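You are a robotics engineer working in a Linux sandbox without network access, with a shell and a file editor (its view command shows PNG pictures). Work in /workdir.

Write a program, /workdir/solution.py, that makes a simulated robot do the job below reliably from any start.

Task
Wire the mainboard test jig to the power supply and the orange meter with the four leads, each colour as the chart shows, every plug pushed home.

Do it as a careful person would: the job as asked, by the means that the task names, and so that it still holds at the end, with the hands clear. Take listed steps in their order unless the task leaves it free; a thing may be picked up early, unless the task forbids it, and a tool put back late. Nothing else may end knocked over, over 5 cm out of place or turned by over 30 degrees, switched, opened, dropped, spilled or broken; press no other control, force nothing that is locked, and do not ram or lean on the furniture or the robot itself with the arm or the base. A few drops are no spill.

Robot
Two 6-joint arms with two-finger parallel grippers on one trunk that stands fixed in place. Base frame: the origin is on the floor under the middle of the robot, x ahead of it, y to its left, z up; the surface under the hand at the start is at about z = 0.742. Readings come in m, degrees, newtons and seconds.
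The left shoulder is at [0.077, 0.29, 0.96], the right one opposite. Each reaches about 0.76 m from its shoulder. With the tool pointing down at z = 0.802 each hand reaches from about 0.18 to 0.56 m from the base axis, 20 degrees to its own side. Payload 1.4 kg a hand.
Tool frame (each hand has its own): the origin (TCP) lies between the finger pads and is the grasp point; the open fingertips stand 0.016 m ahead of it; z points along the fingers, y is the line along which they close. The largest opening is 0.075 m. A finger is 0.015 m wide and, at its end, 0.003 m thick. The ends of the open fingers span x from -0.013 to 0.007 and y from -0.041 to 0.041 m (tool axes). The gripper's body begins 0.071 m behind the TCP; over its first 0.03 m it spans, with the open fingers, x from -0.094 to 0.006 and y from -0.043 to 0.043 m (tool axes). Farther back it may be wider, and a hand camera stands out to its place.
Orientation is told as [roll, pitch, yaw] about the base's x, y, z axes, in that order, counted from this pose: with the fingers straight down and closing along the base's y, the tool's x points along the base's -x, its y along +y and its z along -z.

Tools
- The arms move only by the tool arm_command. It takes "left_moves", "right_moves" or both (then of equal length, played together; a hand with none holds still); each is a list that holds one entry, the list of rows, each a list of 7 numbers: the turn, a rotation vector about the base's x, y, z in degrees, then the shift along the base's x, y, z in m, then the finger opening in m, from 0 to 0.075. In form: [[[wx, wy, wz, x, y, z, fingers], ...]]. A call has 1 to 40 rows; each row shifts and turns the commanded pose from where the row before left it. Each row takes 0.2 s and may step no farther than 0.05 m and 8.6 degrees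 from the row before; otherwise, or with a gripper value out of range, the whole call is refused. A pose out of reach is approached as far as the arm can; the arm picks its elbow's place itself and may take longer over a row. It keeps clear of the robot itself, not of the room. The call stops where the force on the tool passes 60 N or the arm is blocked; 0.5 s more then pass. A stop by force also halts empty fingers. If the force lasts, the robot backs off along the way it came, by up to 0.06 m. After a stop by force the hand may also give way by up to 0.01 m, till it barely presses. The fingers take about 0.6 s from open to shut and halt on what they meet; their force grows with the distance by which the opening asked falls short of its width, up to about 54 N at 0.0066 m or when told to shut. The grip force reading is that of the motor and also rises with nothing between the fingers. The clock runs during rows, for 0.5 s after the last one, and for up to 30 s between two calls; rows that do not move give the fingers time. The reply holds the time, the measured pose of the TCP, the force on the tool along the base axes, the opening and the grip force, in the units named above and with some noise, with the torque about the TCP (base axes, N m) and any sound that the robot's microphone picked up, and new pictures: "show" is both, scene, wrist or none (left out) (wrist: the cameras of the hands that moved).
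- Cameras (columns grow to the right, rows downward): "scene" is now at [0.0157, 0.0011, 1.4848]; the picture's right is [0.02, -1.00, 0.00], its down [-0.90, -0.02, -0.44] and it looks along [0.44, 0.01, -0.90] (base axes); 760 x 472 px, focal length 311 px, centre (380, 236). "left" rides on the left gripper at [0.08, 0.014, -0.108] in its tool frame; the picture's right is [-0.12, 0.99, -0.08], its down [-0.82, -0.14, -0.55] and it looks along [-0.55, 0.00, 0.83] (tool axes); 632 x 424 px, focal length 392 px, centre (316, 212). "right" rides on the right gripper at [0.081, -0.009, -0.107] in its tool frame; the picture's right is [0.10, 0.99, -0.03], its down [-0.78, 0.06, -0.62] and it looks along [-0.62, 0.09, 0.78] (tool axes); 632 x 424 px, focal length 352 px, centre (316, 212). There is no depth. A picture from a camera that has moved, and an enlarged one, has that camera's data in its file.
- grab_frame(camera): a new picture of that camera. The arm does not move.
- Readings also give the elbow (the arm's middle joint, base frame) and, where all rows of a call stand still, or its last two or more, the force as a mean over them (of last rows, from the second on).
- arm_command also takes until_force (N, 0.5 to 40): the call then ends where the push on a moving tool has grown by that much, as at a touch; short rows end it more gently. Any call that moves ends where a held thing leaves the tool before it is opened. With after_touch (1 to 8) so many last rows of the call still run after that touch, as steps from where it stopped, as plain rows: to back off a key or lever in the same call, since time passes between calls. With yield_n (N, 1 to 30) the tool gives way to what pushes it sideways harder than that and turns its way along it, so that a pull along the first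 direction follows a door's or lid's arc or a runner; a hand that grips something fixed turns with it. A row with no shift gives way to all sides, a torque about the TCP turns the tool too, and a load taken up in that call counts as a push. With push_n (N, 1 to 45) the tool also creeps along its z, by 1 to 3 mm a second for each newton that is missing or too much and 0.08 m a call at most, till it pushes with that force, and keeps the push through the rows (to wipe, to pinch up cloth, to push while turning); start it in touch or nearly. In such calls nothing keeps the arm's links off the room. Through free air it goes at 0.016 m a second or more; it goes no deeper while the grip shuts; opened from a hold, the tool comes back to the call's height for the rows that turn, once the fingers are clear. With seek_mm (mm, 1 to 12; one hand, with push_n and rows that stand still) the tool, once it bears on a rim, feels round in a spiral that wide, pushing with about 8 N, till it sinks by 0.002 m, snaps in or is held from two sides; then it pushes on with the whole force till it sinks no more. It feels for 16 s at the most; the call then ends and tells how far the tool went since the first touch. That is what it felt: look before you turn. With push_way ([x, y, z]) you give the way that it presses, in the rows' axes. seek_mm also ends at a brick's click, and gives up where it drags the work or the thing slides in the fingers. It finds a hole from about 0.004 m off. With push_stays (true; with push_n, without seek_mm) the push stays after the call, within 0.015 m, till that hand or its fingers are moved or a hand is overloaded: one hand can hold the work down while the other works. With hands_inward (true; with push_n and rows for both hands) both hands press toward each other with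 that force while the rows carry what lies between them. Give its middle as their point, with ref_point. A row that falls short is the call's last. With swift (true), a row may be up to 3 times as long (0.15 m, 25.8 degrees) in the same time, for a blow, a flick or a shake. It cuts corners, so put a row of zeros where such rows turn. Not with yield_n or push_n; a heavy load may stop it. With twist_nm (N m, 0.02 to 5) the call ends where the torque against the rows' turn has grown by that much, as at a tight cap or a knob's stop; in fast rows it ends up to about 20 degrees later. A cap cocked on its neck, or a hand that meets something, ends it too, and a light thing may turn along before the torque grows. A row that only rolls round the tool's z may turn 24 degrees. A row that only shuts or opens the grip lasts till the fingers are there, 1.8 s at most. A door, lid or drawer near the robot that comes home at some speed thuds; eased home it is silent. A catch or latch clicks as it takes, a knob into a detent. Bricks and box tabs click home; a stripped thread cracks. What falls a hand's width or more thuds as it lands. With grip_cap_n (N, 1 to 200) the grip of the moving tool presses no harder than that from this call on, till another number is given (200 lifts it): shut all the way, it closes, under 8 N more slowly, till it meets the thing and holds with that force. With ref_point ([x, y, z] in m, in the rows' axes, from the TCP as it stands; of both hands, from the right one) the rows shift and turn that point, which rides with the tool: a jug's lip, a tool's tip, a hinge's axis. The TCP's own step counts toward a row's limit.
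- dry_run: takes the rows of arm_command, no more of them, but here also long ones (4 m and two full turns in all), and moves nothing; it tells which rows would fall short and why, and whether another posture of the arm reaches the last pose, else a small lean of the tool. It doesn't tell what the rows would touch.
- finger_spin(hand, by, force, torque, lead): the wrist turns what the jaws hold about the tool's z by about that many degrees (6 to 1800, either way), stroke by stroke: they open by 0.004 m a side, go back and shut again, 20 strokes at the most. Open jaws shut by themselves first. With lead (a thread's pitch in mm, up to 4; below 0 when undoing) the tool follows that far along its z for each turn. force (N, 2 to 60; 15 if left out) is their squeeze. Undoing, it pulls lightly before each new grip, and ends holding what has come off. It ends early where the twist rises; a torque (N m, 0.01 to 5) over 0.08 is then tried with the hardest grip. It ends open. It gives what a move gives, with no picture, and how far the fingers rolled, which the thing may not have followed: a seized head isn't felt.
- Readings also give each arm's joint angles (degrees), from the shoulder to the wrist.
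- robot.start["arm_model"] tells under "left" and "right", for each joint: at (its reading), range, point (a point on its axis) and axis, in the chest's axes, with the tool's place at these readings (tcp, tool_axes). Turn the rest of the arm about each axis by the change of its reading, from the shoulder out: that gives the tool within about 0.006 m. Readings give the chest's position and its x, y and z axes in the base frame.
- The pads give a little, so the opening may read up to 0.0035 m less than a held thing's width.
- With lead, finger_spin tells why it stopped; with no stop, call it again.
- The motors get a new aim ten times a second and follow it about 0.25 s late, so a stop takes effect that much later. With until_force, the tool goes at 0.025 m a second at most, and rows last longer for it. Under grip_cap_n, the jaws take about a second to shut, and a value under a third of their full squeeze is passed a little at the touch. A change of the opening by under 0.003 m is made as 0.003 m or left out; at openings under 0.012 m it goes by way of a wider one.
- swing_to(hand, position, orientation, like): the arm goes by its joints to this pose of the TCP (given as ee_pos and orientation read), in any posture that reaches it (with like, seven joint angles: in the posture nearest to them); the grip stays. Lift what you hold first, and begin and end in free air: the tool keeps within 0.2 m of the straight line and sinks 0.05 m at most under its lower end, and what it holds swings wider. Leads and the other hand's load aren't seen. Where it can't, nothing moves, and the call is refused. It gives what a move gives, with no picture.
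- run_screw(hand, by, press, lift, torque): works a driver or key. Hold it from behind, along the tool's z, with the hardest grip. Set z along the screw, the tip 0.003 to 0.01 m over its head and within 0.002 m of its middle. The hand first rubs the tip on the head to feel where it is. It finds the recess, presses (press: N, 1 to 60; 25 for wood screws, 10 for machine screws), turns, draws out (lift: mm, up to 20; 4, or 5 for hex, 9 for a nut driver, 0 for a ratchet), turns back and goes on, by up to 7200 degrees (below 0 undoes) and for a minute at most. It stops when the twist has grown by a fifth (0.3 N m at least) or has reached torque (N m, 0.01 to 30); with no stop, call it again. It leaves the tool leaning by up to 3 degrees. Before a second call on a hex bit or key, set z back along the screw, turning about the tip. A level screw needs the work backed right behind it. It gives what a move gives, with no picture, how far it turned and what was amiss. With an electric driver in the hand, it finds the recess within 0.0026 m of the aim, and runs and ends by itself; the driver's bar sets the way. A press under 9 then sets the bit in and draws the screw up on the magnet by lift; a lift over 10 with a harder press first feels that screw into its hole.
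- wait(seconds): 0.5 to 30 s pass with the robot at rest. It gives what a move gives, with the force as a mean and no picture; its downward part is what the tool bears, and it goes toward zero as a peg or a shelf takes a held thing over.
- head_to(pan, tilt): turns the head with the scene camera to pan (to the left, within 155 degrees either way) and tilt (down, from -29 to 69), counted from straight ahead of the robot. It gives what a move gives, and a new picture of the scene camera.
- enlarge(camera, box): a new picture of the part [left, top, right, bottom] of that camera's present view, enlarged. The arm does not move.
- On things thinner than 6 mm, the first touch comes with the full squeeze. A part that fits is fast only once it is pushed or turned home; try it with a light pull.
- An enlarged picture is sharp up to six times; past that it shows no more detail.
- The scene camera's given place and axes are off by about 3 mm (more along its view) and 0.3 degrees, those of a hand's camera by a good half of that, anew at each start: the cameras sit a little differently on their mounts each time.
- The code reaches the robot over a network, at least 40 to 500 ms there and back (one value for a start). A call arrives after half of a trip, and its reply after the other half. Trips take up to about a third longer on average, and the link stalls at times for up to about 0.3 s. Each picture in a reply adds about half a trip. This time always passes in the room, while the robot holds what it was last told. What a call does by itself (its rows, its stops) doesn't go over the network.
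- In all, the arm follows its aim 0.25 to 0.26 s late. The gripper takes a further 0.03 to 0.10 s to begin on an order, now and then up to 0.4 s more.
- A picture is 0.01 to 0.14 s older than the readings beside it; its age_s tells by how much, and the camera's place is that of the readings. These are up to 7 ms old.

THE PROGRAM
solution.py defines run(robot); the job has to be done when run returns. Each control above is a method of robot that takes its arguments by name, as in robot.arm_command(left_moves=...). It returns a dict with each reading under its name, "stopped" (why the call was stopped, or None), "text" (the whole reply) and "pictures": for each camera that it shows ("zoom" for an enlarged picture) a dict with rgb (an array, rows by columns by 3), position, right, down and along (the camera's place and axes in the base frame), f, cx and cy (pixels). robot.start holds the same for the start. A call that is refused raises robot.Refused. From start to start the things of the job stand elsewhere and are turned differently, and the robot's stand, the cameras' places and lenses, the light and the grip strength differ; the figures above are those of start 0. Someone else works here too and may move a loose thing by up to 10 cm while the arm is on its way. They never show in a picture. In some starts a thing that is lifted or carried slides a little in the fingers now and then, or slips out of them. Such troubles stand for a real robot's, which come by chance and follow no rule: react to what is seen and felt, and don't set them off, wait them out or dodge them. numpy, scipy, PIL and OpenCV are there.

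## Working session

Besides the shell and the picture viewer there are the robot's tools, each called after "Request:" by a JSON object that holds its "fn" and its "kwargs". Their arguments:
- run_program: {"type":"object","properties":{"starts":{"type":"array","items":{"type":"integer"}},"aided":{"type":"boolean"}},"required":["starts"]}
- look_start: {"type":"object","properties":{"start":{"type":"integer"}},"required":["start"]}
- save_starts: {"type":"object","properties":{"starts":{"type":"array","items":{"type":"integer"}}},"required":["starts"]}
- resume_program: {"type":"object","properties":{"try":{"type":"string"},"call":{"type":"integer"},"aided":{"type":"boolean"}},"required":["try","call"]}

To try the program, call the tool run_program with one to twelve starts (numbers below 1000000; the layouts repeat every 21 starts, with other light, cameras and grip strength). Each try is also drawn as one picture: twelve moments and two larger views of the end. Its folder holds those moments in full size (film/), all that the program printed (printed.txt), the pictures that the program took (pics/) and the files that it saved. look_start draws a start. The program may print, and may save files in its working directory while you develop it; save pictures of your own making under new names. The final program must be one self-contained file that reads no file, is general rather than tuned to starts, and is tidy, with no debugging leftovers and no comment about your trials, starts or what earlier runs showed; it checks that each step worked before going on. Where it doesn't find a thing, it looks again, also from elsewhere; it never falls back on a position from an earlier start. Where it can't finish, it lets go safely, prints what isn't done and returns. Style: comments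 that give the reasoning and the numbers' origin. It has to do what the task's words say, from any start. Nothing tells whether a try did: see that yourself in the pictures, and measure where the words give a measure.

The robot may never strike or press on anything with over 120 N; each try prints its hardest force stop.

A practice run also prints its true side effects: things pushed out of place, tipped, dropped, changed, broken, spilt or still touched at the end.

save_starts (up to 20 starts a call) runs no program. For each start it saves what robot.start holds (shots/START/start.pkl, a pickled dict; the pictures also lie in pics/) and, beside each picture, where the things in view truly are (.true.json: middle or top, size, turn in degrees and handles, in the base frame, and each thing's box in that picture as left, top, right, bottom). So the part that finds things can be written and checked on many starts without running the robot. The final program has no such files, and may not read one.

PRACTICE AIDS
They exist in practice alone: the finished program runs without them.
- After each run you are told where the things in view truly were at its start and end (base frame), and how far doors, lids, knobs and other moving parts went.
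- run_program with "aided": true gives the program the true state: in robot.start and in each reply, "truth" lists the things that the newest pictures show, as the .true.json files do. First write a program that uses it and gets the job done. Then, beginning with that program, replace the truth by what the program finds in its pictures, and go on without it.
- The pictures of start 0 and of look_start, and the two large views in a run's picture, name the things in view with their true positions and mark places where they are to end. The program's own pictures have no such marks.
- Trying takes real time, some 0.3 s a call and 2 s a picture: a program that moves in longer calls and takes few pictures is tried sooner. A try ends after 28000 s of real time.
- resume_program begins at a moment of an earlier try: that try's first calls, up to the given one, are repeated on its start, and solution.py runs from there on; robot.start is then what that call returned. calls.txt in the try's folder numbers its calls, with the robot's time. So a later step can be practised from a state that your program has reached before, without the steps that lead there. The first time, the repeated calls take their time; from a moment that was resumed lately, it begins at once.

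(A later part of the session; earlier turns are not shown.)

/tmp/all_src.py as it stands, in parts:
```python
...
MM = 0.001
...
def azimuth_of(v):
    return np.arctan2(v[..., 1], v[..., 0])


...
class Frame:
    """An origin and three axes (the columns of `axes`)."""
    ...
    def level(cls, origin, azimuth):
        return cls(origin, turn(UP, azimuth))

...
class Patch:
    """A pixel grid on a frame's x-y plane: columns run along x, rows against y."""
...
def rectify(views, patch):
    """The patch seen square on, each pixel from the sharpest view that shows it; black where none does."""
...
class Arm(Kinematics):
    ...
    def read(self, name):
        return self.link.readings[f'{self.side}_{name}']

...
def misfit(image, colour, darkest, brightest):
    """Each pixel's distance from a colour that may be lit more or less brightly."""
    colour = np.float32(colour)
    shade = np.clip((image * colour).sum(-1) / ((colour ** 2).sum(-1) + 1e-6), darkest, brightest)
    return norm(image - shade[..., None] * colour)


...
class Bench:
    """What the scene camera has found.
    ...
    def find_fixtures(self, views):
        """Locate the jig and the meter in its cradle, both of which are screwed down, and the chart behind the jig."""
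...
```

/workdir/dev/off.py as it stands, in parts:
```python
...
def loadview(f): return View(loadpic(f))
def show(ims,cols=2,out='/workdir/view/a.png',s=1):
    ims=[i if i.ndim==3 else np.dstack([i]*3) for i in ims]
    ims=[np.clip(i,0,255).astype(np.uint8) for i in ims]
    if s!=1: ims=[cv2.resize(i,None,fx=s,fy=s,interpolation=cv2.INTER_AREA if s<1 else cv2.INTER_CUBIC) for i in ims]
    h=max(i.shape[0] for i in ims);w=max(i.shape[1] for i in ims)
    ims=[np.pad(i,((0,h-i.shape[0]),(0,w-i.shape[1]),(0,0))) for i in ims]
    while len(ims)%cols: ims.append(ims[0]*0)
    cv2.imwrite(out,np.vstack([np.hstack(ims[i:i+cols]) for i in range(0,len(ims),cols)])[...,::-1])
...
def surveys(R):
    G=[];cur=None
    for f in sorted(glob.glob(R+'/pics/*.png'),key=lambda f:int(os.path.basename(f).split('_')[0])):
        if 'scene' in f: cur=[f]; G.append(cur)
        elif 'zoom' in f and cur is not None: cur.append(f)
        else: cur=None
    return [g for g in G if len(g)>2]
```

View /workdir/view/b.png

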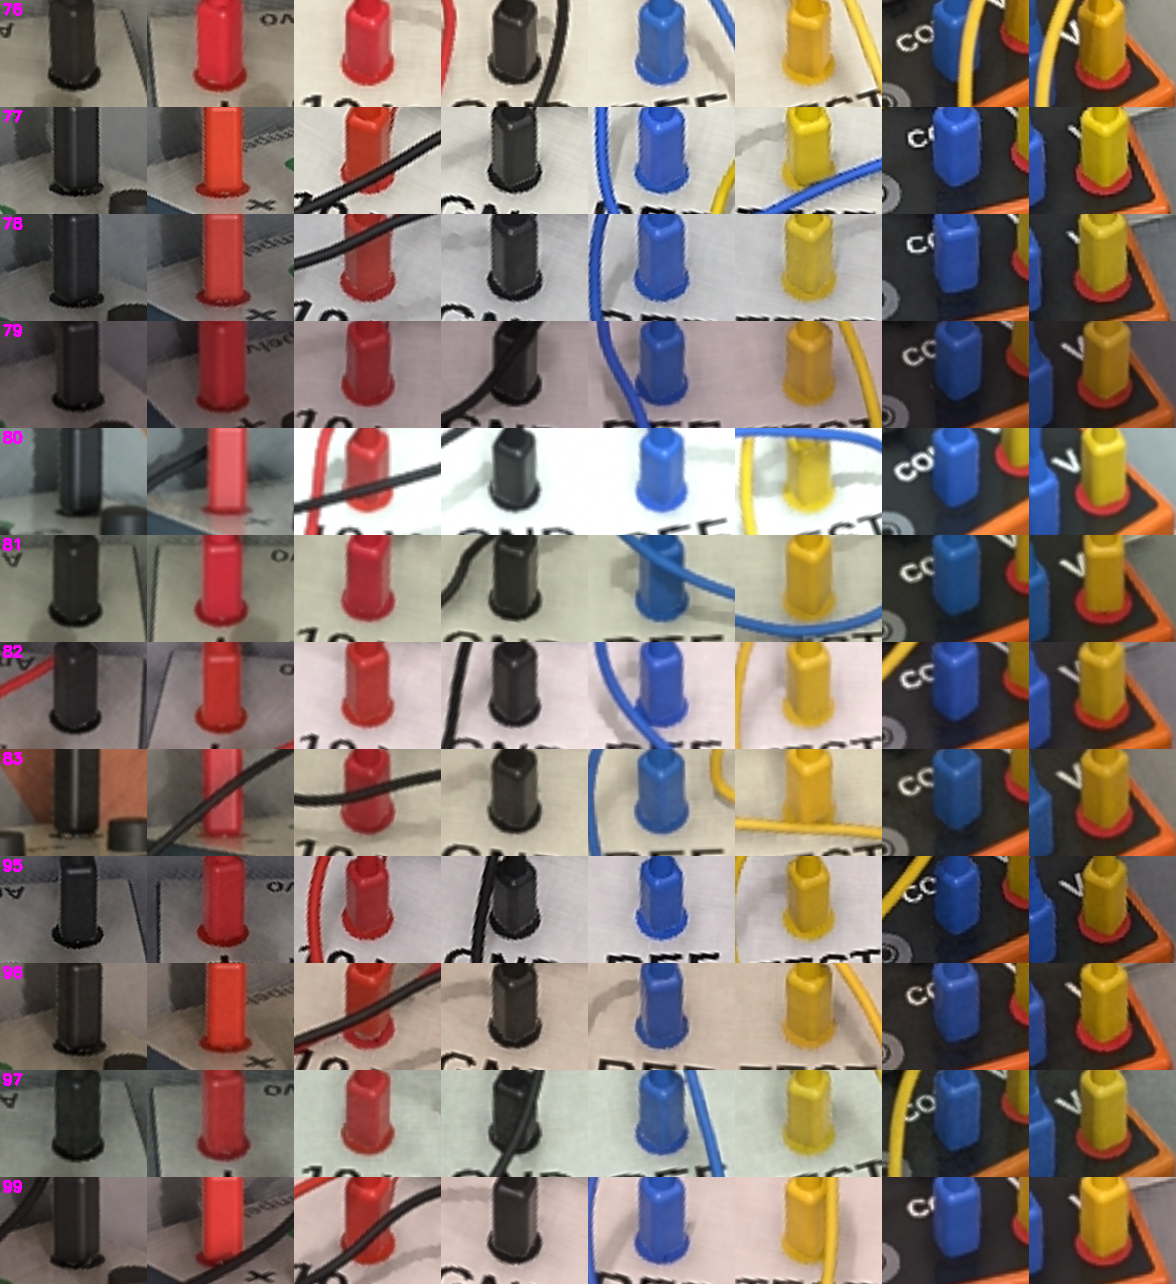

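View /workdir/view/a.png

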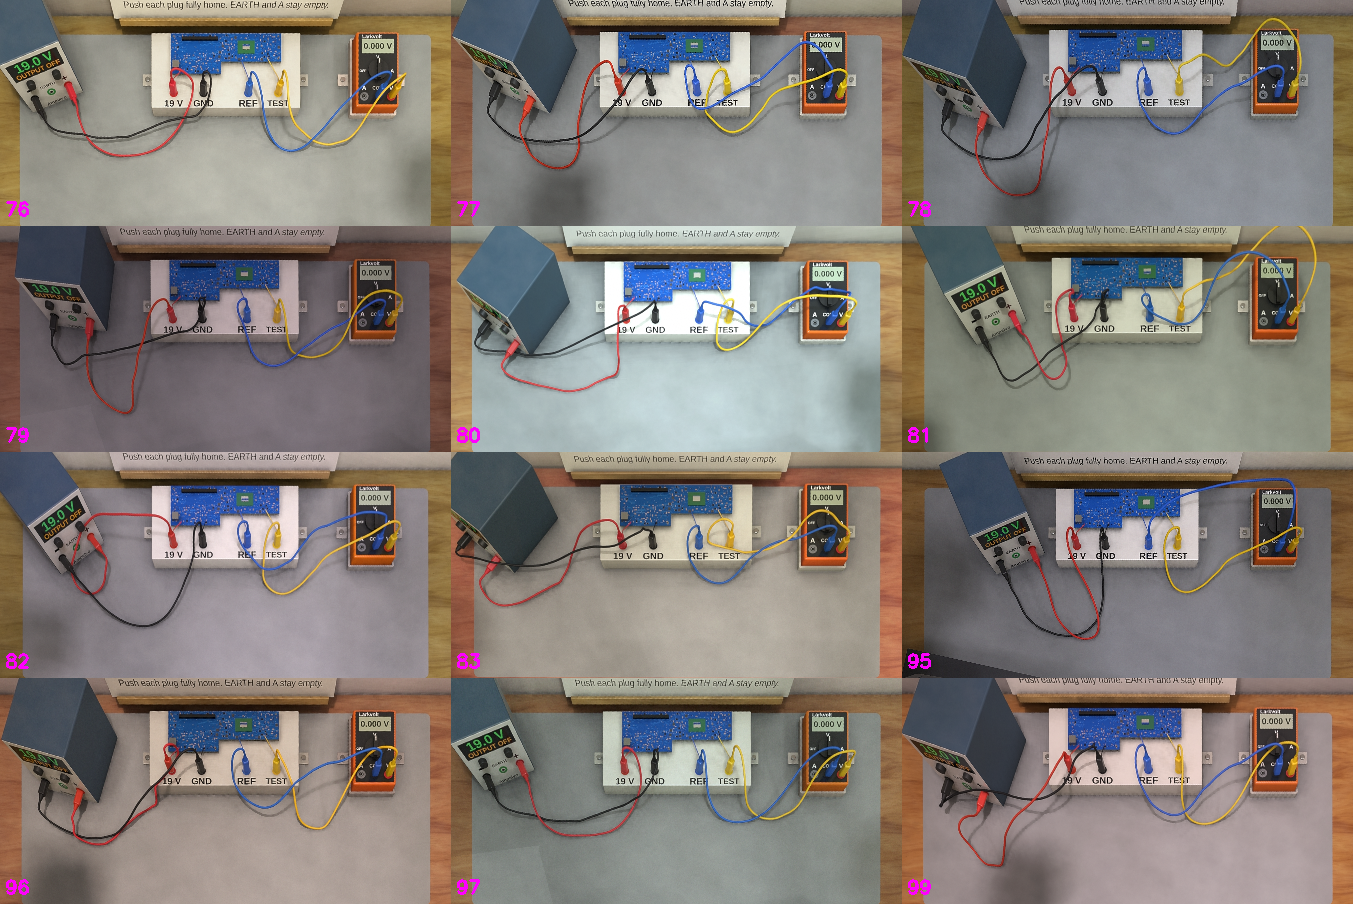

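```bash
cd /workdir && cat t63.py; grep -n "def stands_out" -A18 solution.py; grep -n "proud\|stands_out" solution.py; sed -n '/^class Job/,$p' solution.py
```

```text
exec(open('dev/off.py').read())
def change(b,V,name):
    panel=b.sockets[name].panel; facing=Frame.level(panel.origin,azimuth_of(b.eye-panel.origin))
    c=rectify(V,Patch(facing,(-8*MM,b.scale*4*MM),(-2*MM,2*MM),0.25*MM)).mean(0)/b.mat
    return misfit(c[-16:],np.median(c,axis=0),0.7,1.4).max()
for a in '52:747 53:737 54:740 56:744 58:746 59:746 60:756 61:754 62:741 74:737 75:740 57:747'.split():
    n,z=a.split(':'); R='runs/085_start'+n; G=surveys(R)
    b=Bench(None); b.height=int(z)*MM-6*MM; V=[loadview(f) for f in G[0]]; b.find_fixtures(V)
    V=[loadview(f) for f in G[-1]]; b.mat=np.median(rectify(V,Patch(b.frame,(-0.3,0.3),(-0.2,-0.06),3*MM)),axis=(0,1))
    print(n,[round(float(change(b,V,k)),2) for k in SOCKET_NAMES[3:7]])
ims=[]
for i,g in enumerate(G[-14:]):
    V=[loadview(f) for f in g]; im=rectify(V,Patch(b.sockets['jig 19 V'].panel,(-0.04,0.05),(-0.035,0.055),0.35*MM))
    cv2.putText(im,'%d %.2f'%(i,change(b,V,'jig 19 V')),(3,16),0,0.55,(255,0,255),2); ims.append(im)
show(ims,5)
839:    def stands_out(self, views, name):
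840-        """Whether a jig socket's metal bush shows between its collar and its plug, as from 1.5 mm short of home.
841-
842-        A cable that is drawn round the plug's foot can wedge it up. Nothing is told where another one hides it."""
843-        panel = self.sockets[name].panel
844-        facing = Frame.level(panel.origin, azimuth_of(self.eye - panel.origin))
845-        others = np.vstack([points for colour, points in self.cables.items() if colour != self.wired[name]])
846-        places = facing.local(pierce(self.eye, others - self.eye, panel))[:, :2]
847-        if np.any(np.all(np.abs(places) < [7 * MM, 4 * MM], axis=1)):
848-            return False
849-        strip = Patch(facing, (-8 * MM, self.scale * 4 * MM), (-2 * MM, 2 * MM), 0.25 * MM)
850-        colours = rectify(views, strip).mean(0) / self.mat
851-        # The last 4 mm of a plug that is home differ by about 0.05 from the rest of it, the bush by 0.3.
852-        return misfit(colours[-16:], np.median(colours, axis=0), 0.7, 1.4).max() > 0.15
853-
854-    def anchors(self, colour):
855-        """Where the lead's cable leaves those of its plugs that are in."""
856-        return [self.sockets[name].panel.world((PLUG_LENGTH + SLEEVE_LENGTH) * UP)
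857-                for name in self.wired if self.wired[name] == colour]
634:        self.unseen, self.proud = [], []        # the sockets whose plugs did not show, or stood out, when last surveyed
822:        self.proud = [name for name in self.wired if 'jig' in name and self.stands_out(views, name)]
839:    def stands_out(self, views, name):
1250:    if name in bench.proud:         # a plug that stands there already is to be taken by its faces
1267:        if name in bench.proud:     # the steeper the fingers, the harder they can push
1801:            return name in self.bench.proud, self.tries[name] // 8, ['jig', 'supply', 'meter'].index(name.split()[0])
1804:        names += [name for name in self.bench.proud if self.reseats[name] < 3]
2055:        tasks = [task for name in names if not angle and name not in self.bench.proud for task in self.tasks(name)]
2065:            elif name in self.bench.proud:
2080:                  f'the plug in {name} stands out' if name in self.bench.proud else
class Job:
    """Chooses and takes the steps."""

    def __init__(self, robot):
        self.link = Link(robot)
        self.bench = Bench(self.link)
        self.pilots = [Pilot(Arm(self.link, side), self.bench) for side in ('left', 'right')]
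        self.pilots[0].mate, self.pilots[1].mate = self.pilots[::-1]
        self.random = np.random.default_rng(0)
        self.wiring, self.tries, self.wipes, self.reseats, self.turns = {}, Counter(), Counter(), Counter(), 0
        self.failures = Counter()       # for each socket, how many of the latest tries in a row have gone wrong

    def look(self, points, focal, understand):
        """Take pictures of the points until they are understood, with the head turned another way each time."""
        for pan in (0, 20, -20):
            try:
                return understand(self.bench.photograph(points, focal, pan))
            except Failed as trouble:
                print(f'Looking again: {trouble}.')
        raise Failed('the pictures could not be made sense of')

    def prepare(self):
        """Find the devices, read the chart and calibrate. That corrects the bench's height, so all is located anew."""
        bench = self.bench
        for pilot in self.pilots:
            pilot.arm.move([Arm.PARK])
            calibrate_mount(pilot.arm)
        ahead = np.transpose(grid(np.arange(0.2, 0.76, 0.05), np.arange(-0.55, 0.56, 0.05), [bench.height]))
        self.look(ahead, 1150, bench.find_fixtures)
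        self.wiring = self.look(bench.chart.points()[::50, ::50], 700, bench.read_chart)
        self.survey()
        calibrate(self.pilots, bench)
        self.look([bench.sockets[name].panel.origin for name in SOCKET_NAMES[3:]], 1150, bench.find_fixtures)
        self.survey()
        bench.supply_home = bench.supply

    def survey(self):
        self.look(self.bench.ground().points()[::50, ::50], 1150, self.bench.survey)

    def partner(self, name):
        """The socket for the other end of the same lead."""
        return next(other for other in self.wiring if self.wiring[other] == self.wiring[name] and other != name)

    def side(self, name):
        """-1 for a socket whose lead goes to the supply on the left, 1 if it goes to the meter on the right."""
        return -1 if 'supply' in name + self.partner(name) else 1

    def open_sockets(self):
        """The sockets whose turn it is. The jig is screwed down and comes first; the light meter comes last,
        when little is left to do that could pull at it. A socket that keeps failing is put off, then given up.
        Plugs that stand out are pushed in again once the cables have come to rest."""
        def rank(name):
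            return name in self.bench.proud, self.tries[name] // 8, ['jig', 'supply', 'meter'].index(name.split()[0])

        names = [name for name in self.wiring if name not in self.bench.wired and self.tries[name] < 16]
        names += [name for name in self.bench.proud if self.reseats[name] < 3]
        return [name for name in names if rank(name) == min(map(rank, names))]

    def trail(self, name):
        """Points from which a lead is to hang on its way to this socket, so that its lower plug comes to lie in the
        open on the lead's own side, with the cable straight and in front of the devices."""
        bench, colour = self.bench, self.wiring[name]
        places = self.random.uniform(MAT.low, MAT.high, (3000, 3)) * [1, 1, 0]
        spots = bench.frame.world(places[self.side(name) * places[:, 0] > 0.1])
        front = pierce(bench.sockets[name].panel.world([0, -0.11, 0]), UP, bench.frame)
        free = bench.free_ground(colour, np.linspace(spots, (spots + front) / 2, 10))
        cost = 5 * np.maximum(0.06 - free[0], 0) + np.maximum(0.03 - free, 0).mean(0)
        cost += np.abs(norm(spots - front) - 0.28) - 0.3 * np.abs(bench.frame.local(spots)[:, 0])
        cost += 3 * np.maximum(0.14 - norm(spots - bench.supply.origin), 0)     # its tall case would bar the hand
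        spot = spots[cost.argmin()]
        return [spot + along * (front - spot) + height * LEAD_LENGTH * UP
                for along, height in ((0, 1.1), (0.1, 0.78), (0.75, 0.45))]

    def resting_places(self, plug, options=()):
        """Poses on the mat round a plug, as middles and azimuths, and the cost of its lying there.

        A plug springs back by about 0.02 m and 25 degrees when it is let go. So it is not enough that one of
        the insertions can take it as it is laid: the poses round that one have to do too."""
        bench = self.bench
        x, _, z = bench.frame.local(plug.middle)
        starts = np.maximum(MAT.low[:2], [x - 0.3, -1]) + self.random.uniform(0, 0.025, 2)
        ranges = (np.arange(starts[0], min(x + 0.3, MAT.high[0]), 0.025), np.arange(starts[1], MAT.high[1], 0.025),
                  plug.azimuth + np.arange(0, 360, 20) * DEG)
        xs, ys, azimuths = grid(*ranges)
        middles, ready = bench.frame.world(np.c_[xs, ys, z + 0 * xs]), np.zeros(len(xs), bool)
        for option in options:
            ready[~ready] = can_take(option.pilot, option.hold, middles[~ready], azimuths[~ready])
        costs = 60 * np.maximum(0.04 - bench.free_ground(plug.colour, middles), 0)
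        costs += 100 * np.maximum(0.03 - bench.slack(plug.colour, middles), 0)
        # The wider blur leads toward good poses that one move does not reach.
        for weight, blur in ((6, [0.8, 0.8, 1.25]), (3, [4, 1, 3])):
            chance = ndimage.gaussian_filter(ready.reshape([len(values) for values in ranges]) * 1.0, blur,
                                             mode=['constant', 'constant', 'wrap'])
            costs += weight * (1 - chance.ravel())
        return middles, azimuths, costs

    def cable_costs(self, plug, middles):
        """What the way that its cable lies adds to the cost of moving the plug to each of these places."""
        course = self.bench.course(plug)
        # Beyond its first 0.16 m the cable will stay where it lies, and the plug should not be laid on it.
        costs = sum(8 * np.maximum(0.035 - norm(middles - point), 0) for point in course[200::10])
        # A loop that hangs over the bench's edge takes up any slack that it is given, and draws the plugs after it.
        for far_side in course[self.bench.overhangs(course)][-1:]:
            costs = costs + 100 * np.maximum(norm(plug.middle - far_side) + 0.04 - norm(middles - far_side), 0)
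        return costs

    def choose_place(self, pilot, hold, plug, places):
        """The cost and the pose of the best of the resting places in which this hold can lay the plug."""
        middles, azimuths, costs = places
        # A plug that is led pin first draws its cable straight behind it, and then stays as it is laid.
        shifts = middles - plug.middle - 0.05 * heading(azimuths)
        costs = costs + 6 * norm(shifts) - 6 * np.minimum((shifts * heading(azimuths)).sum(1), 0)
        costs += 0.4 * wrapped(azimuths - plug.azimuth) ** 2
        back = loose_end(hold)
        held = middles - back * heading(azimuths)
        costs += 60 * np.maximum(0.02 + MAT.distance(self.bench.frame.local(held)), 0)
        costs += 100 * np.maximum(back - self.bench.slack(plug.colour, held), 0)
        # A plug that tips over the bench's edge drags its lead to the floor. It may stray by half of the loose end.
        foremost = self.bench.frame.local(middles + back / 2 * heading(azimuths))[:, 1] - back / 2
        costs += 60 * np.maximum(MAT.low[1] + 0.04 - foremost, 0)
        for some in np.array_split(np.argsort(costs), 20)[:12]:
            some = some[can_take(pilot, hold, middles[some], azimuths[some])]
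            if len(some):
                return costs[some[0]], Frame.level(middles[some[0]], azimuths[some[0]])
        return np.inf, None

    def grips(self, plug):
        """Ways to take hold of a lead's end, as (cost, the plug as if its cable were straight, how far behind it)."""
        bench, course = self.bench, self.bench.course(plug)

        def cost(point, azimuth, width):
            misses = sum(norm(miss - point) < 0.02 for miss in bench.misses)
            return bench.crowding(plug.colour, point, azimuth, width) / 30 + 3 * misses

        grips = [(cost(plug.middle, plug.azimuth, PLUG_WIDTH), plug, 0)] if plug.score else []
        seen = sample(bench.maps[plug.colour], bench.ground().pixel(course))
        lengths = np.cumsum(norm(np.diff(course, axis=0)))
        # What is missing of a lead whose plug does not show may hang over the bench's edge. An arch takes up 0.045 m.
        missing = LEAD_LENGTH - 0.045 * len(bench.anchors(plug.colour)) - lengths.max(initial=0)
        hidden = 0 if plug.score else np.clip(missing, 0, 0.12)
        for i in range(15, len(course) - 15, 8):
            back, azimuth = lengths[i] + hidden, azimuth_of(course[i - 15] - course[i + 15])
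            if 0.035 < lengths[i] < 0.19 and seen[i - 15:i + 15].mean() > 0.8:
                grips.append((1 + 15 * back + cost(course[i], azimuth, 4 * MM),
                              plug._replace(middle=course[i] + back * heading(azimuth), azimuth=azimuth), back))
        return grips

    def lay_ready(self, plug, options, whim):
        """Move a plug that cannot be taken for its socket as it lies, by its body or else by its cable.

        `whim` is how much chance may add to the cost of each way of doing that."""
        ways = [(cost + 0.01 * abs(lean) + whim * self.random.random(), pilot, end, back,
                 hold_at(lean * DEG, camera_ahead, back, self.bench.scale * PLUG_WIDTH))
                for cost, end, back in self.grips(plug)
                for pilot, camera_ahead, lean in itertools.product(self.pilots, (True, False), (0, 25, -25))]
        middles, azimuths, costs = self.resting_places(plug, options)
        places, plans = (middles, azimuths, costs + self.cable_costs(plug, middles)), []
        for cost, pilot, end, back, hold in sorted(ways, key=lambda way: way[0]):
            if len(plans) < 8 and can_take(pilot, hold, end.middle, [end.azimuth])[0]:
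                more, place = self.choose_place(pilot, hold, end, places)
                plans.append((cost + more, pilot, end, back, hold, place))
        cost, pilot, end, back, hold, place = min(plans, key=lambda plan: plan[0], default=[None] * 6)
        if not place:
            return rake(self.pilots, plug)
        pick(pilot, end, hold, CABLE_READS if back else PLUG_READS)
        lay_down(pilot, place)

    def turn_to(self, colour):
        """Tell the pilots which lead is being worked on."""
        for pilot in self.pilots:
            pilot.colour = colour

    def options(self, name):
        """The good ways into a socket, the best first. Each failure makes the choice wider."""
        self.turn_to(self.wiring[name])
        toward = unit(self.bench.sockets[self.partner(name)].panel.origin - self.bench.sockets[name].panel.origin)
        options = sorted((option for pilot in self.pilots for option in insertions(pilot, name, toward)),
                         key=lambda option: option.cost)
        return [option for option in options if option.cost < options[0].cost + 1 + 0.3 * self.tries[name]]

    def supply_turn(self, names):
        """By how much the supply has to be turned for a hand to get at these sockets.

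        In all it stays within 22 degrees and 0.044 m of where it stood, clear of the 30 and 0.05 that are allowed."""
        bench, supply, costs = self.bench, self.bench.supply, {}
        for angle in np.array([0, -4, 4, -8, 8, -14, 14]) * DEG:
            bench.place_supply(supply @ Frame.level(SUPPLY_PIVOT, angle) @ Frame.level(-SUPPLY_PIVOT, 0))
            shift, turned = bench.strayed(bench.supply)
            if not costs or (costs[0] > 4 and self.turns < 5 and turned < 22 * DEG and norm(shift) < 0.044):
                worst = max(min((option.cost for option in self.options(name)), default=20) for name in names)
                costs[angle] = worst + (angle != 0) * (2.5 + 4 * abs(angle) + 300 * max(norm(shift) - 0.03, 0))
        bench.place_supply(supply)
        return min(costs, key=costs.get)

    def lifts(self, plug, trail):
        """The places over which a loose lead is held: first over where it comes free last, then along its trail."""
        free = self.bench.uncovered(plug)
        covered = len(free) < len(self.bench.course(plug))
        # Cables that lie on this one ride up on its far plug by a hand's length before they slide off,
        # and that should be well away from the bench's edge.
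        x, y, _ = self.bench.frame.local(free[-1])
        return [self.bench.frame.world([x, np.clip(y, -0.14, -0.1), LEAD_LENGTH + 0.07 + 0.18 * covered]), *trail]

    def reluctance(self, name, plug):
        """How much speaks for leaving this plug and socket till later."""
        bench, course = self.bench, self.bench.course(plug)
        covered = 1 - len(bench.uncovered(plug)) / len(course)
        cost = (covered > 0) + 4 * covered + 0.5 * self.tries[name] + self.failures[name]
        # Of two sockets, the one goes first that the other's lead will arch over.
        cost += {'jig GND': 1, 'jig REF': 1, 'meter V': 3}.get(name, 0)
        # A lead that hangs over the bench's edge is taken up early, by the end that is nearer to that.
        cost -= np.mean(np.cumsum(bench.overhangs(course)) > 0)
        # A plug in front of the supply goes before another one is plugged in above it.
        return cost - 3 * ('supply' in name and norm(plug.middle - bench.supply.origin) < 0.08)

    def tasks(self, name):
        """What could be done next for this socket with each loose plug of its colour."""
        bench, colour, options = self.bench, self.wiring[name], self.options(name)
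        trail = [] if bench.anchors(colour) else self.trail(name)
        for plug in bench.plugs:
            if plug.colour != colour or not options:
                continue
            lifts = trail and self.lifts(plug, trail)
            crowding = bench.crowding(colour, plug.middle, plug.azimuth, PLUG_WIDTH)
            cost = self.reluctance(name, plug) + min(crowding / 30, 3)      # 30 mm2 are a centimetre of cable
            # An arm that has to stretch beyond 0.5 m cannot hold a lead up as high as it should.
            extras = np.array([option.cost + sum(10 * max(norm((spot - option.pilot.arm.foot)[:2]) - 0.5, 0)
                                                 for spot in lifts) for option in options])
            good = [option._replace(cost=extra) for option, extra in zip(options, extras - extras.min()) if extra < 2]
            # Where it has failed twice running, the plug had better lie somewhere else.
            yield Task(cost + (-1 if self.failures[name] % 3 == 2 else 2), name, plug, lifts, good, None)
            for option in good:
                if (plug.score and crowding <= 20 + 10 * self.tries[name] and
                        can_take(option.pilot, option.hold, plug.middle, [plug.azimuth])[0]):
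                    # After a failure chance has a say, so that the same thing is not tried over and over.
                    extra = self.random.uniform(0, 2) if self.failures[name] else option.cost
                    yield Task(cost + (option.cost + extra) / 2, name, plug, lifts, good, option)

    def work_on(self, task):
        """Plug the task's socket, or else lay its plug ready for that."""
        bench, name, insertion = self.bench, task.name, task.insertion
        self.turn_to(task.plug.colour)
        cable = 'supply' not in name and self.wipes[name] < 2 and bench.cable_over(name, task.plug.colour)
        if cable:       # what still seems to lie there after two wipes arches high above the socket
            self.wipes[name] += 1
            return wipe_off(self.pilots, *cable)
        if not insertion:
            return self.lay_ready(task.plug, task.options, whim=0.3 + min(self.failures[name], 3))
        pilot = insertion.pilot
        pick(pilot, task.plug, insertion.hold, PLUG_READS)
        # The leads lie woven together, and would hook into each other once both their ends were in. So a loose
        # one is peeled up, lifted free, and trailed down again on its own side on the way to the socket.
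        for top in task.lifts:
            dangle(pilot, top)
        hole = sight_socket(insertion, name)
        # Only the supply can have been moved. Once a new survey has confirmed its place, the pin may feel for it.
        if hole is None and 'supply' in name and self.tries[name] % 2:
            raise Failed('it was not seen where it had been')
        if pilot.arm.read('grip_width') < PLUG_READS[0]:
            raise Failed('the plug has slipped from the fingers')
        pin = Pin(insertion, bench.sockets[name].panel.origin if hole is None else hole, 5 + self.tries[name] / 3)
        bench.snapped[name] = pin.insert(twist=40 if 'supply' in name else 14)
        bench.wired[name], bench.pins[name] = task.plug.colour, insertion.pin

    def reseat(self, name):
        """Free the foot of a plug that stands out, and push it home."""
        self.reseats[name] += 1
        comb(self.pilots, self.bench.sockets[name].panel.origin, self.bench.cable_side(name))
        colour = self.bench.wired.pop(name)     # while it is taken hold of, it is no obstacle
        try:
            for insertion in self.options(name)[:self.reseats[name]][-1:]:      # another way each time
                Pin(insertion, self.bench.sockets[name].panel.origin).reseat()
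        finally:
            self.bench.wired[name] = colour

    def put_down(self, pilot):
        """Lay what the hand holds on free ground nearby."""
        if pilot.arm.grip(0) < CABLE_READS[0]:
            pilot.hold = None
            return
        held = pilot.arm.frame() @ pilot.hold.inverse()
        below = pierce(held.origin, UP, self.bench.ground().frame)
        plug = Plug(pilot.colour, below, azimuth_of(held.axes[:, 1]) - 90 * DEG, 1)
        _, place = self.choose_place(pilot, pilot.hold, plug, self.resting_places(plug))
        if not place:
            raise Failed(f'no place was found for the {pilot.colour} lead')
        lay_down(pilot, place)

    def clear_away(self):
        """Lay down whatever is held, and park. A hand that cannot lay its lead down lets go where it is."""
        for attempt, pilot in itertools.product(range(6), self.pilots):
            try:
                if pilot.hold and attempt < 3:
                    self.put_down(pilot)
                if pilot.arm.opening == 0:
                    pilot.arm.grip(JAW_GAP)
                pilot.hold = None
                if not pilot.parked():
                    pilot.hop(Arm.PARK)
            except Failed as trouble:
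                print(f'Clearing away: {trouble}.')

    def step(self):
        """Do the most promising thing for the sockets whose turn it is."""
        names = self.open_sockets()
        angle = 'supply' in names[0] and self.supply_turn(names)
        tasks = [task for name in names if not angle and name not in self.bench.proud for task in self.tasks(name)]
        task = min(tasks, key=lambda task: task.cost, default=None)
        name = task.name if task else names[0]
        self.tries[name] += 1
        try:
            if angle:
                self.turns += 1
                turn_supply(self.pilots, angle)
            elif task:
                self.work_on(task)
            elif name in self.bench.proud:
                self.reseat(name)
            else:
                raise Failed('neither arm reaches it')
            self.failures[name] = 0
        except Failed as trouble:
            self.failures[name] += 1
            print(f'{name}: {trouble}.')
        self.clear_away()
        self.survey()

    def report(self):
        """Print what is not done."""
        doubts = [f'{name} has no plug' if name not in self.bench.wired else
                  f'the plug in {name} was not heard to snap home' if not self.bench.snapped[name] else
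                  f'the plug in {name} stands out' if name in self.bench.proud else
                  f'the plug in {name} was not seen at the end' if name in self.bench.unseen else None
                  for name in self.wiring] or ['the chart was not read']
        if self.bench.supply_home:
            shift, turned = self.bench.strayed(self.bench.supply)
            doubts.append((norm(shift) > 0.05 or turned > 30 * DEG) and 'the supply has been pushed out of place')
        print(f"Not done: {'; '.join(filter(None, doubts))}." if any(doubts) else 'All eight plugs are home.')


def run(robot):
    job = Job(robot)
    try:
        job.prepare()
        while job.open_sockets():
            job.step()
    except Failed as trouble:
        print(f'Giving up: {trouble}.')
    job.report()
```

```bash
cd /workdir && cat dev/off.py; cat runs/089_start81/printed.txt; grep -n -i "stopped\|limit" runs/089_start81/calls.txt | cut -c1-250 | head -20
```

```text
import sys,json,glob,os,pickle,time
import numpy as np, cv2
np.set_printoptions(precision=4,suppress=True,linewidth=220)
_src=''.join(open(f).read() for f in sorted(glob.glob('/workdir/src/*.py')))
open('/tmp/all_src.py','w').write(_src)
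exec(compile(_src,'/tmp/all_src.py','exec'))
def loadpic(f):
    p=json.load(open(f[:-4]+'.json')); p['rgb']=cv2.imread(f)[...,::-1].copy(); return p
def loadview(f): return View(loadpic(f))
def show(ims,cols=2,out='/workdir/view/a.png',s=1):
    ims=[i if i.ndim==3 else np.dstack([i]*3) for i in ims]
    ims=[np.clip(i,0,255).astype(np.uint8) for i in ims]
    if s!=1: ims=[cv2.resize(i,None,fx=s,fy=s,interpolation=cv2.INTER_AREA if s<1 else cv2.INTER_CUBIC) for i in ims]
    h=max(i.shape[0] for i in ims);w=max(i.shape[1] for i in ims)
    ims=[np.pad(i,((0,h-i.shape[0]),(0,w-i.shape[1]),(0,0))) for i in ims]
    while len(ims)%cols: ims.append(ims[0]*0)
    cv2.imwrite(out,np.vstack([np.hstack(ims[i:i+cols]) for i in range(0,len(ims),cols)])[...,::-1])
def survey_data(n,run='020'):
    d=f'/workdir/runs/{run}_start{n}'
    Z=[loadview(f) for f in sorted(glob.glob(d+'/pics/*zoom.png'))]
    whole=loadview(sorted(glob.glob(d+'/pics/*scene.png'))[-1])
    log=pickle.load(open(d+'/log.pkl','rb'))
    return whole,Z,log[4][2]['truth']
def shot_truth(n):
    j=json.load(open(glob.glob(f'/workdir/shots/{n%21}/**/*scene*.true.json',recursive=True)[0])); return j if isinstance(j,list) else j.get('things',j)
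def bench_of(n):
    whole,Z,truth=survey_data(n)
    b=Bench(None); b.height=np.median([t['foot_top_z'][0] for t in truth if 'plug' in t['name']])
    V=[whole]+Z; b.find_fixtures(V); b.wiring=b.read_chart(V); b.survey(V)
    return b,V,truth
def overlay(b):
    P=b.ground(); im=np.full(P.shape+(3,),200.0)
    for c,m in b.maps.items(): im+=m[...,None]*(np.array(LEAD_COLOURS[c])*140-im)
    im=np.uint8(im)
    for p in b.plugs:
        a=P.pixel(p.middle).astype(int);e=P.pixel(p.middle+0.04*heading(p.azimuth)).astype(int)
        cv2.line(im,tuple(a),tuple(e),(0,160,0),2);cv2.putText(im,'%.2f'%p.score,tuple(a+[0,-15]),0,0.8,(150,0,150),2)
    return im
class FakeRobot:
    class Refused(Exception): pass
    def __init__(s,n): s.start=pickle.load(open(f'/workdir/shots/{n%21}/start.pkl','rb'))
def fake_arm(n,side):
    class A(Arm):
        fq=Arm.PARK
        @property
        def q(s): return s.fq
        def move(s,path,rest=0): s.path=path; s.fq=path[-1]
    return A(Link(FakeRobot(n)),side)
def scat(x,y,c=None,w=270,h=170,yr=None,line=False):
    im=np.full((h,w,3),255,np.uint8);x=np.asarray(x);y=np.asarray(y);y0,y1=(y.min(),y.max()) if yr is None else (np.median(y)-yr,np.median(y)+yr)
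    P=np.c_[10+(w-20)*(x-x.min())/(np.ptp(x)+1e-9),h-14-(h-28)*(y-y0)/(y1-y0+1e-9)].astype(int)
    for i,p in enumerate(P): cv2.circle(im,tuple(p),3,(220,0,0) if c is None or c[i] else (0,0,220),-1)
    if line: cv2.polylines(im,[P.astype(np.int32)],False,(0,0,0))
    cv2.putText(im,'x %.2f..%.2f y %.2f..%.2f'%(x.min(),x.max(),y0,y1),(3,11),0,0.38,(0,0,0));im[-1]=0;im[:,-1]=0;return im
def bench_any(n):
    if n!=10: return bench_of(n or 21)[0]
    V=[loadview(f) for f in sorted(glob.glob(f'/workdir/runs/021_start10/pics/*.png'))[3:12]]
    b=Bench(None);b.height=0.741;b.find_fixtures(V);b.wiring=b.read_chart(V);b.survey(V);return b
def benches():
    if not os.path.exists('/tmp/benches.pkl'):
        B=[bench_any(n) for n in range(11)]
        for b in B: b.views=None
        pickle.dump(B,open('/tmp/benches.pkl','wb'))
    return pickle.load(open('/tmp/benches.pkl','rb'))
import types
def load_job(path):
    m=types.ModuleType('solmod'); m.__dict__.update(globals()); sys.modules['solmod']=m
    j=pickle.load(open(path,'rb'))
    if hasattr(j,'supply_at_first'): j.bench.supply_home=j.supply_at_first
    return j
def sights(R):
    fs=sorted(glob.glob(R+"/pics/*.png"),key=lambda f:int(os.path.basename(f).split("_")[0]))
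    return [(a,b) for a,b in zip(fs,fs[1:]) if ('left' in a or 'right' in a) and 'zoom' in b][4:]
def surveys(R):
    G=[];cur=None
    for f in sorted(glob.glob(R+'/pics/*.png'),key=lambda f:int(os.path.basename(f).split('_')[0])):
        if 'scene' in f: cur=[f]; G.append(cur)
        elif 'zoom' in f and cur is not None: cur.append(f)
        else: cur=None
    return [g for g in G if len(g)>2]
supply +: stopped in row 1 (left hand): the force on the tool passed its limit at 60 N (the readings are from after the stop); the commanded pose is now the measured one.
All eight plugs are home.
```

```bash
cd /workdir && cat > t66.py <<'E'
exec(open('dev/off.py').read())
def change(b,V,name):
    panel=b.sockets[name].panel; facing=Frame.level(panel.origin,azimuth_of(b.eye-panel.origin))
    c=rectify(V,Patch(facing,(-8*MM,b.scale*4*MM),(-2*MM,2*MM),0.25*MM)).mean(0)/b.mat
    return misfit(c[-16:],np.median(c,axis=0),0.7,1.4).max()
R='runs/089_start96'; G=surveys(R)
b=Bench(None); b.height=740*MM-6*MM; V=[loadview(f) for f in G[0]]; b.find_fixtures(V)
V=[loadview(f) for f in G[-1]]; b.mat=np.median(rectify(V,Patch(b.frame,(-0.3,0.3),(-0.2,-0.06),3*MM)),axis=(0,1))
ims=[]
for i,g in enumerate(G[-15:]):
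    V=[loadview(f) for f in g]; im=rectify(V,Patch(b.sockets['jig 19 V'].panel,(-0.04,0.05),(-0.035,0.055),0.35*MM))
    cv2.putText(im,'%s %.2f'%(os.path.basename(g[0])[:4],change(b,V,'jig 19 V')),(3,16),0,0.55,(255,0,255),2); ims.append(im)
show(ims,5)
E
python3 t66.py; ls runs/089_start81; head -3 runs/089_start81/calls.txt; grep -c . runs/089_start81/calls.txt;  grep -n -i "stop" runs/089_start81/calls.txt | head
```

```text
calls.txt
film
film.png
pics
printed.txt
solution.py
1 3.0 s arm_command
2 3.4 s grab_frame
3 4.0 s enlarge
899
```

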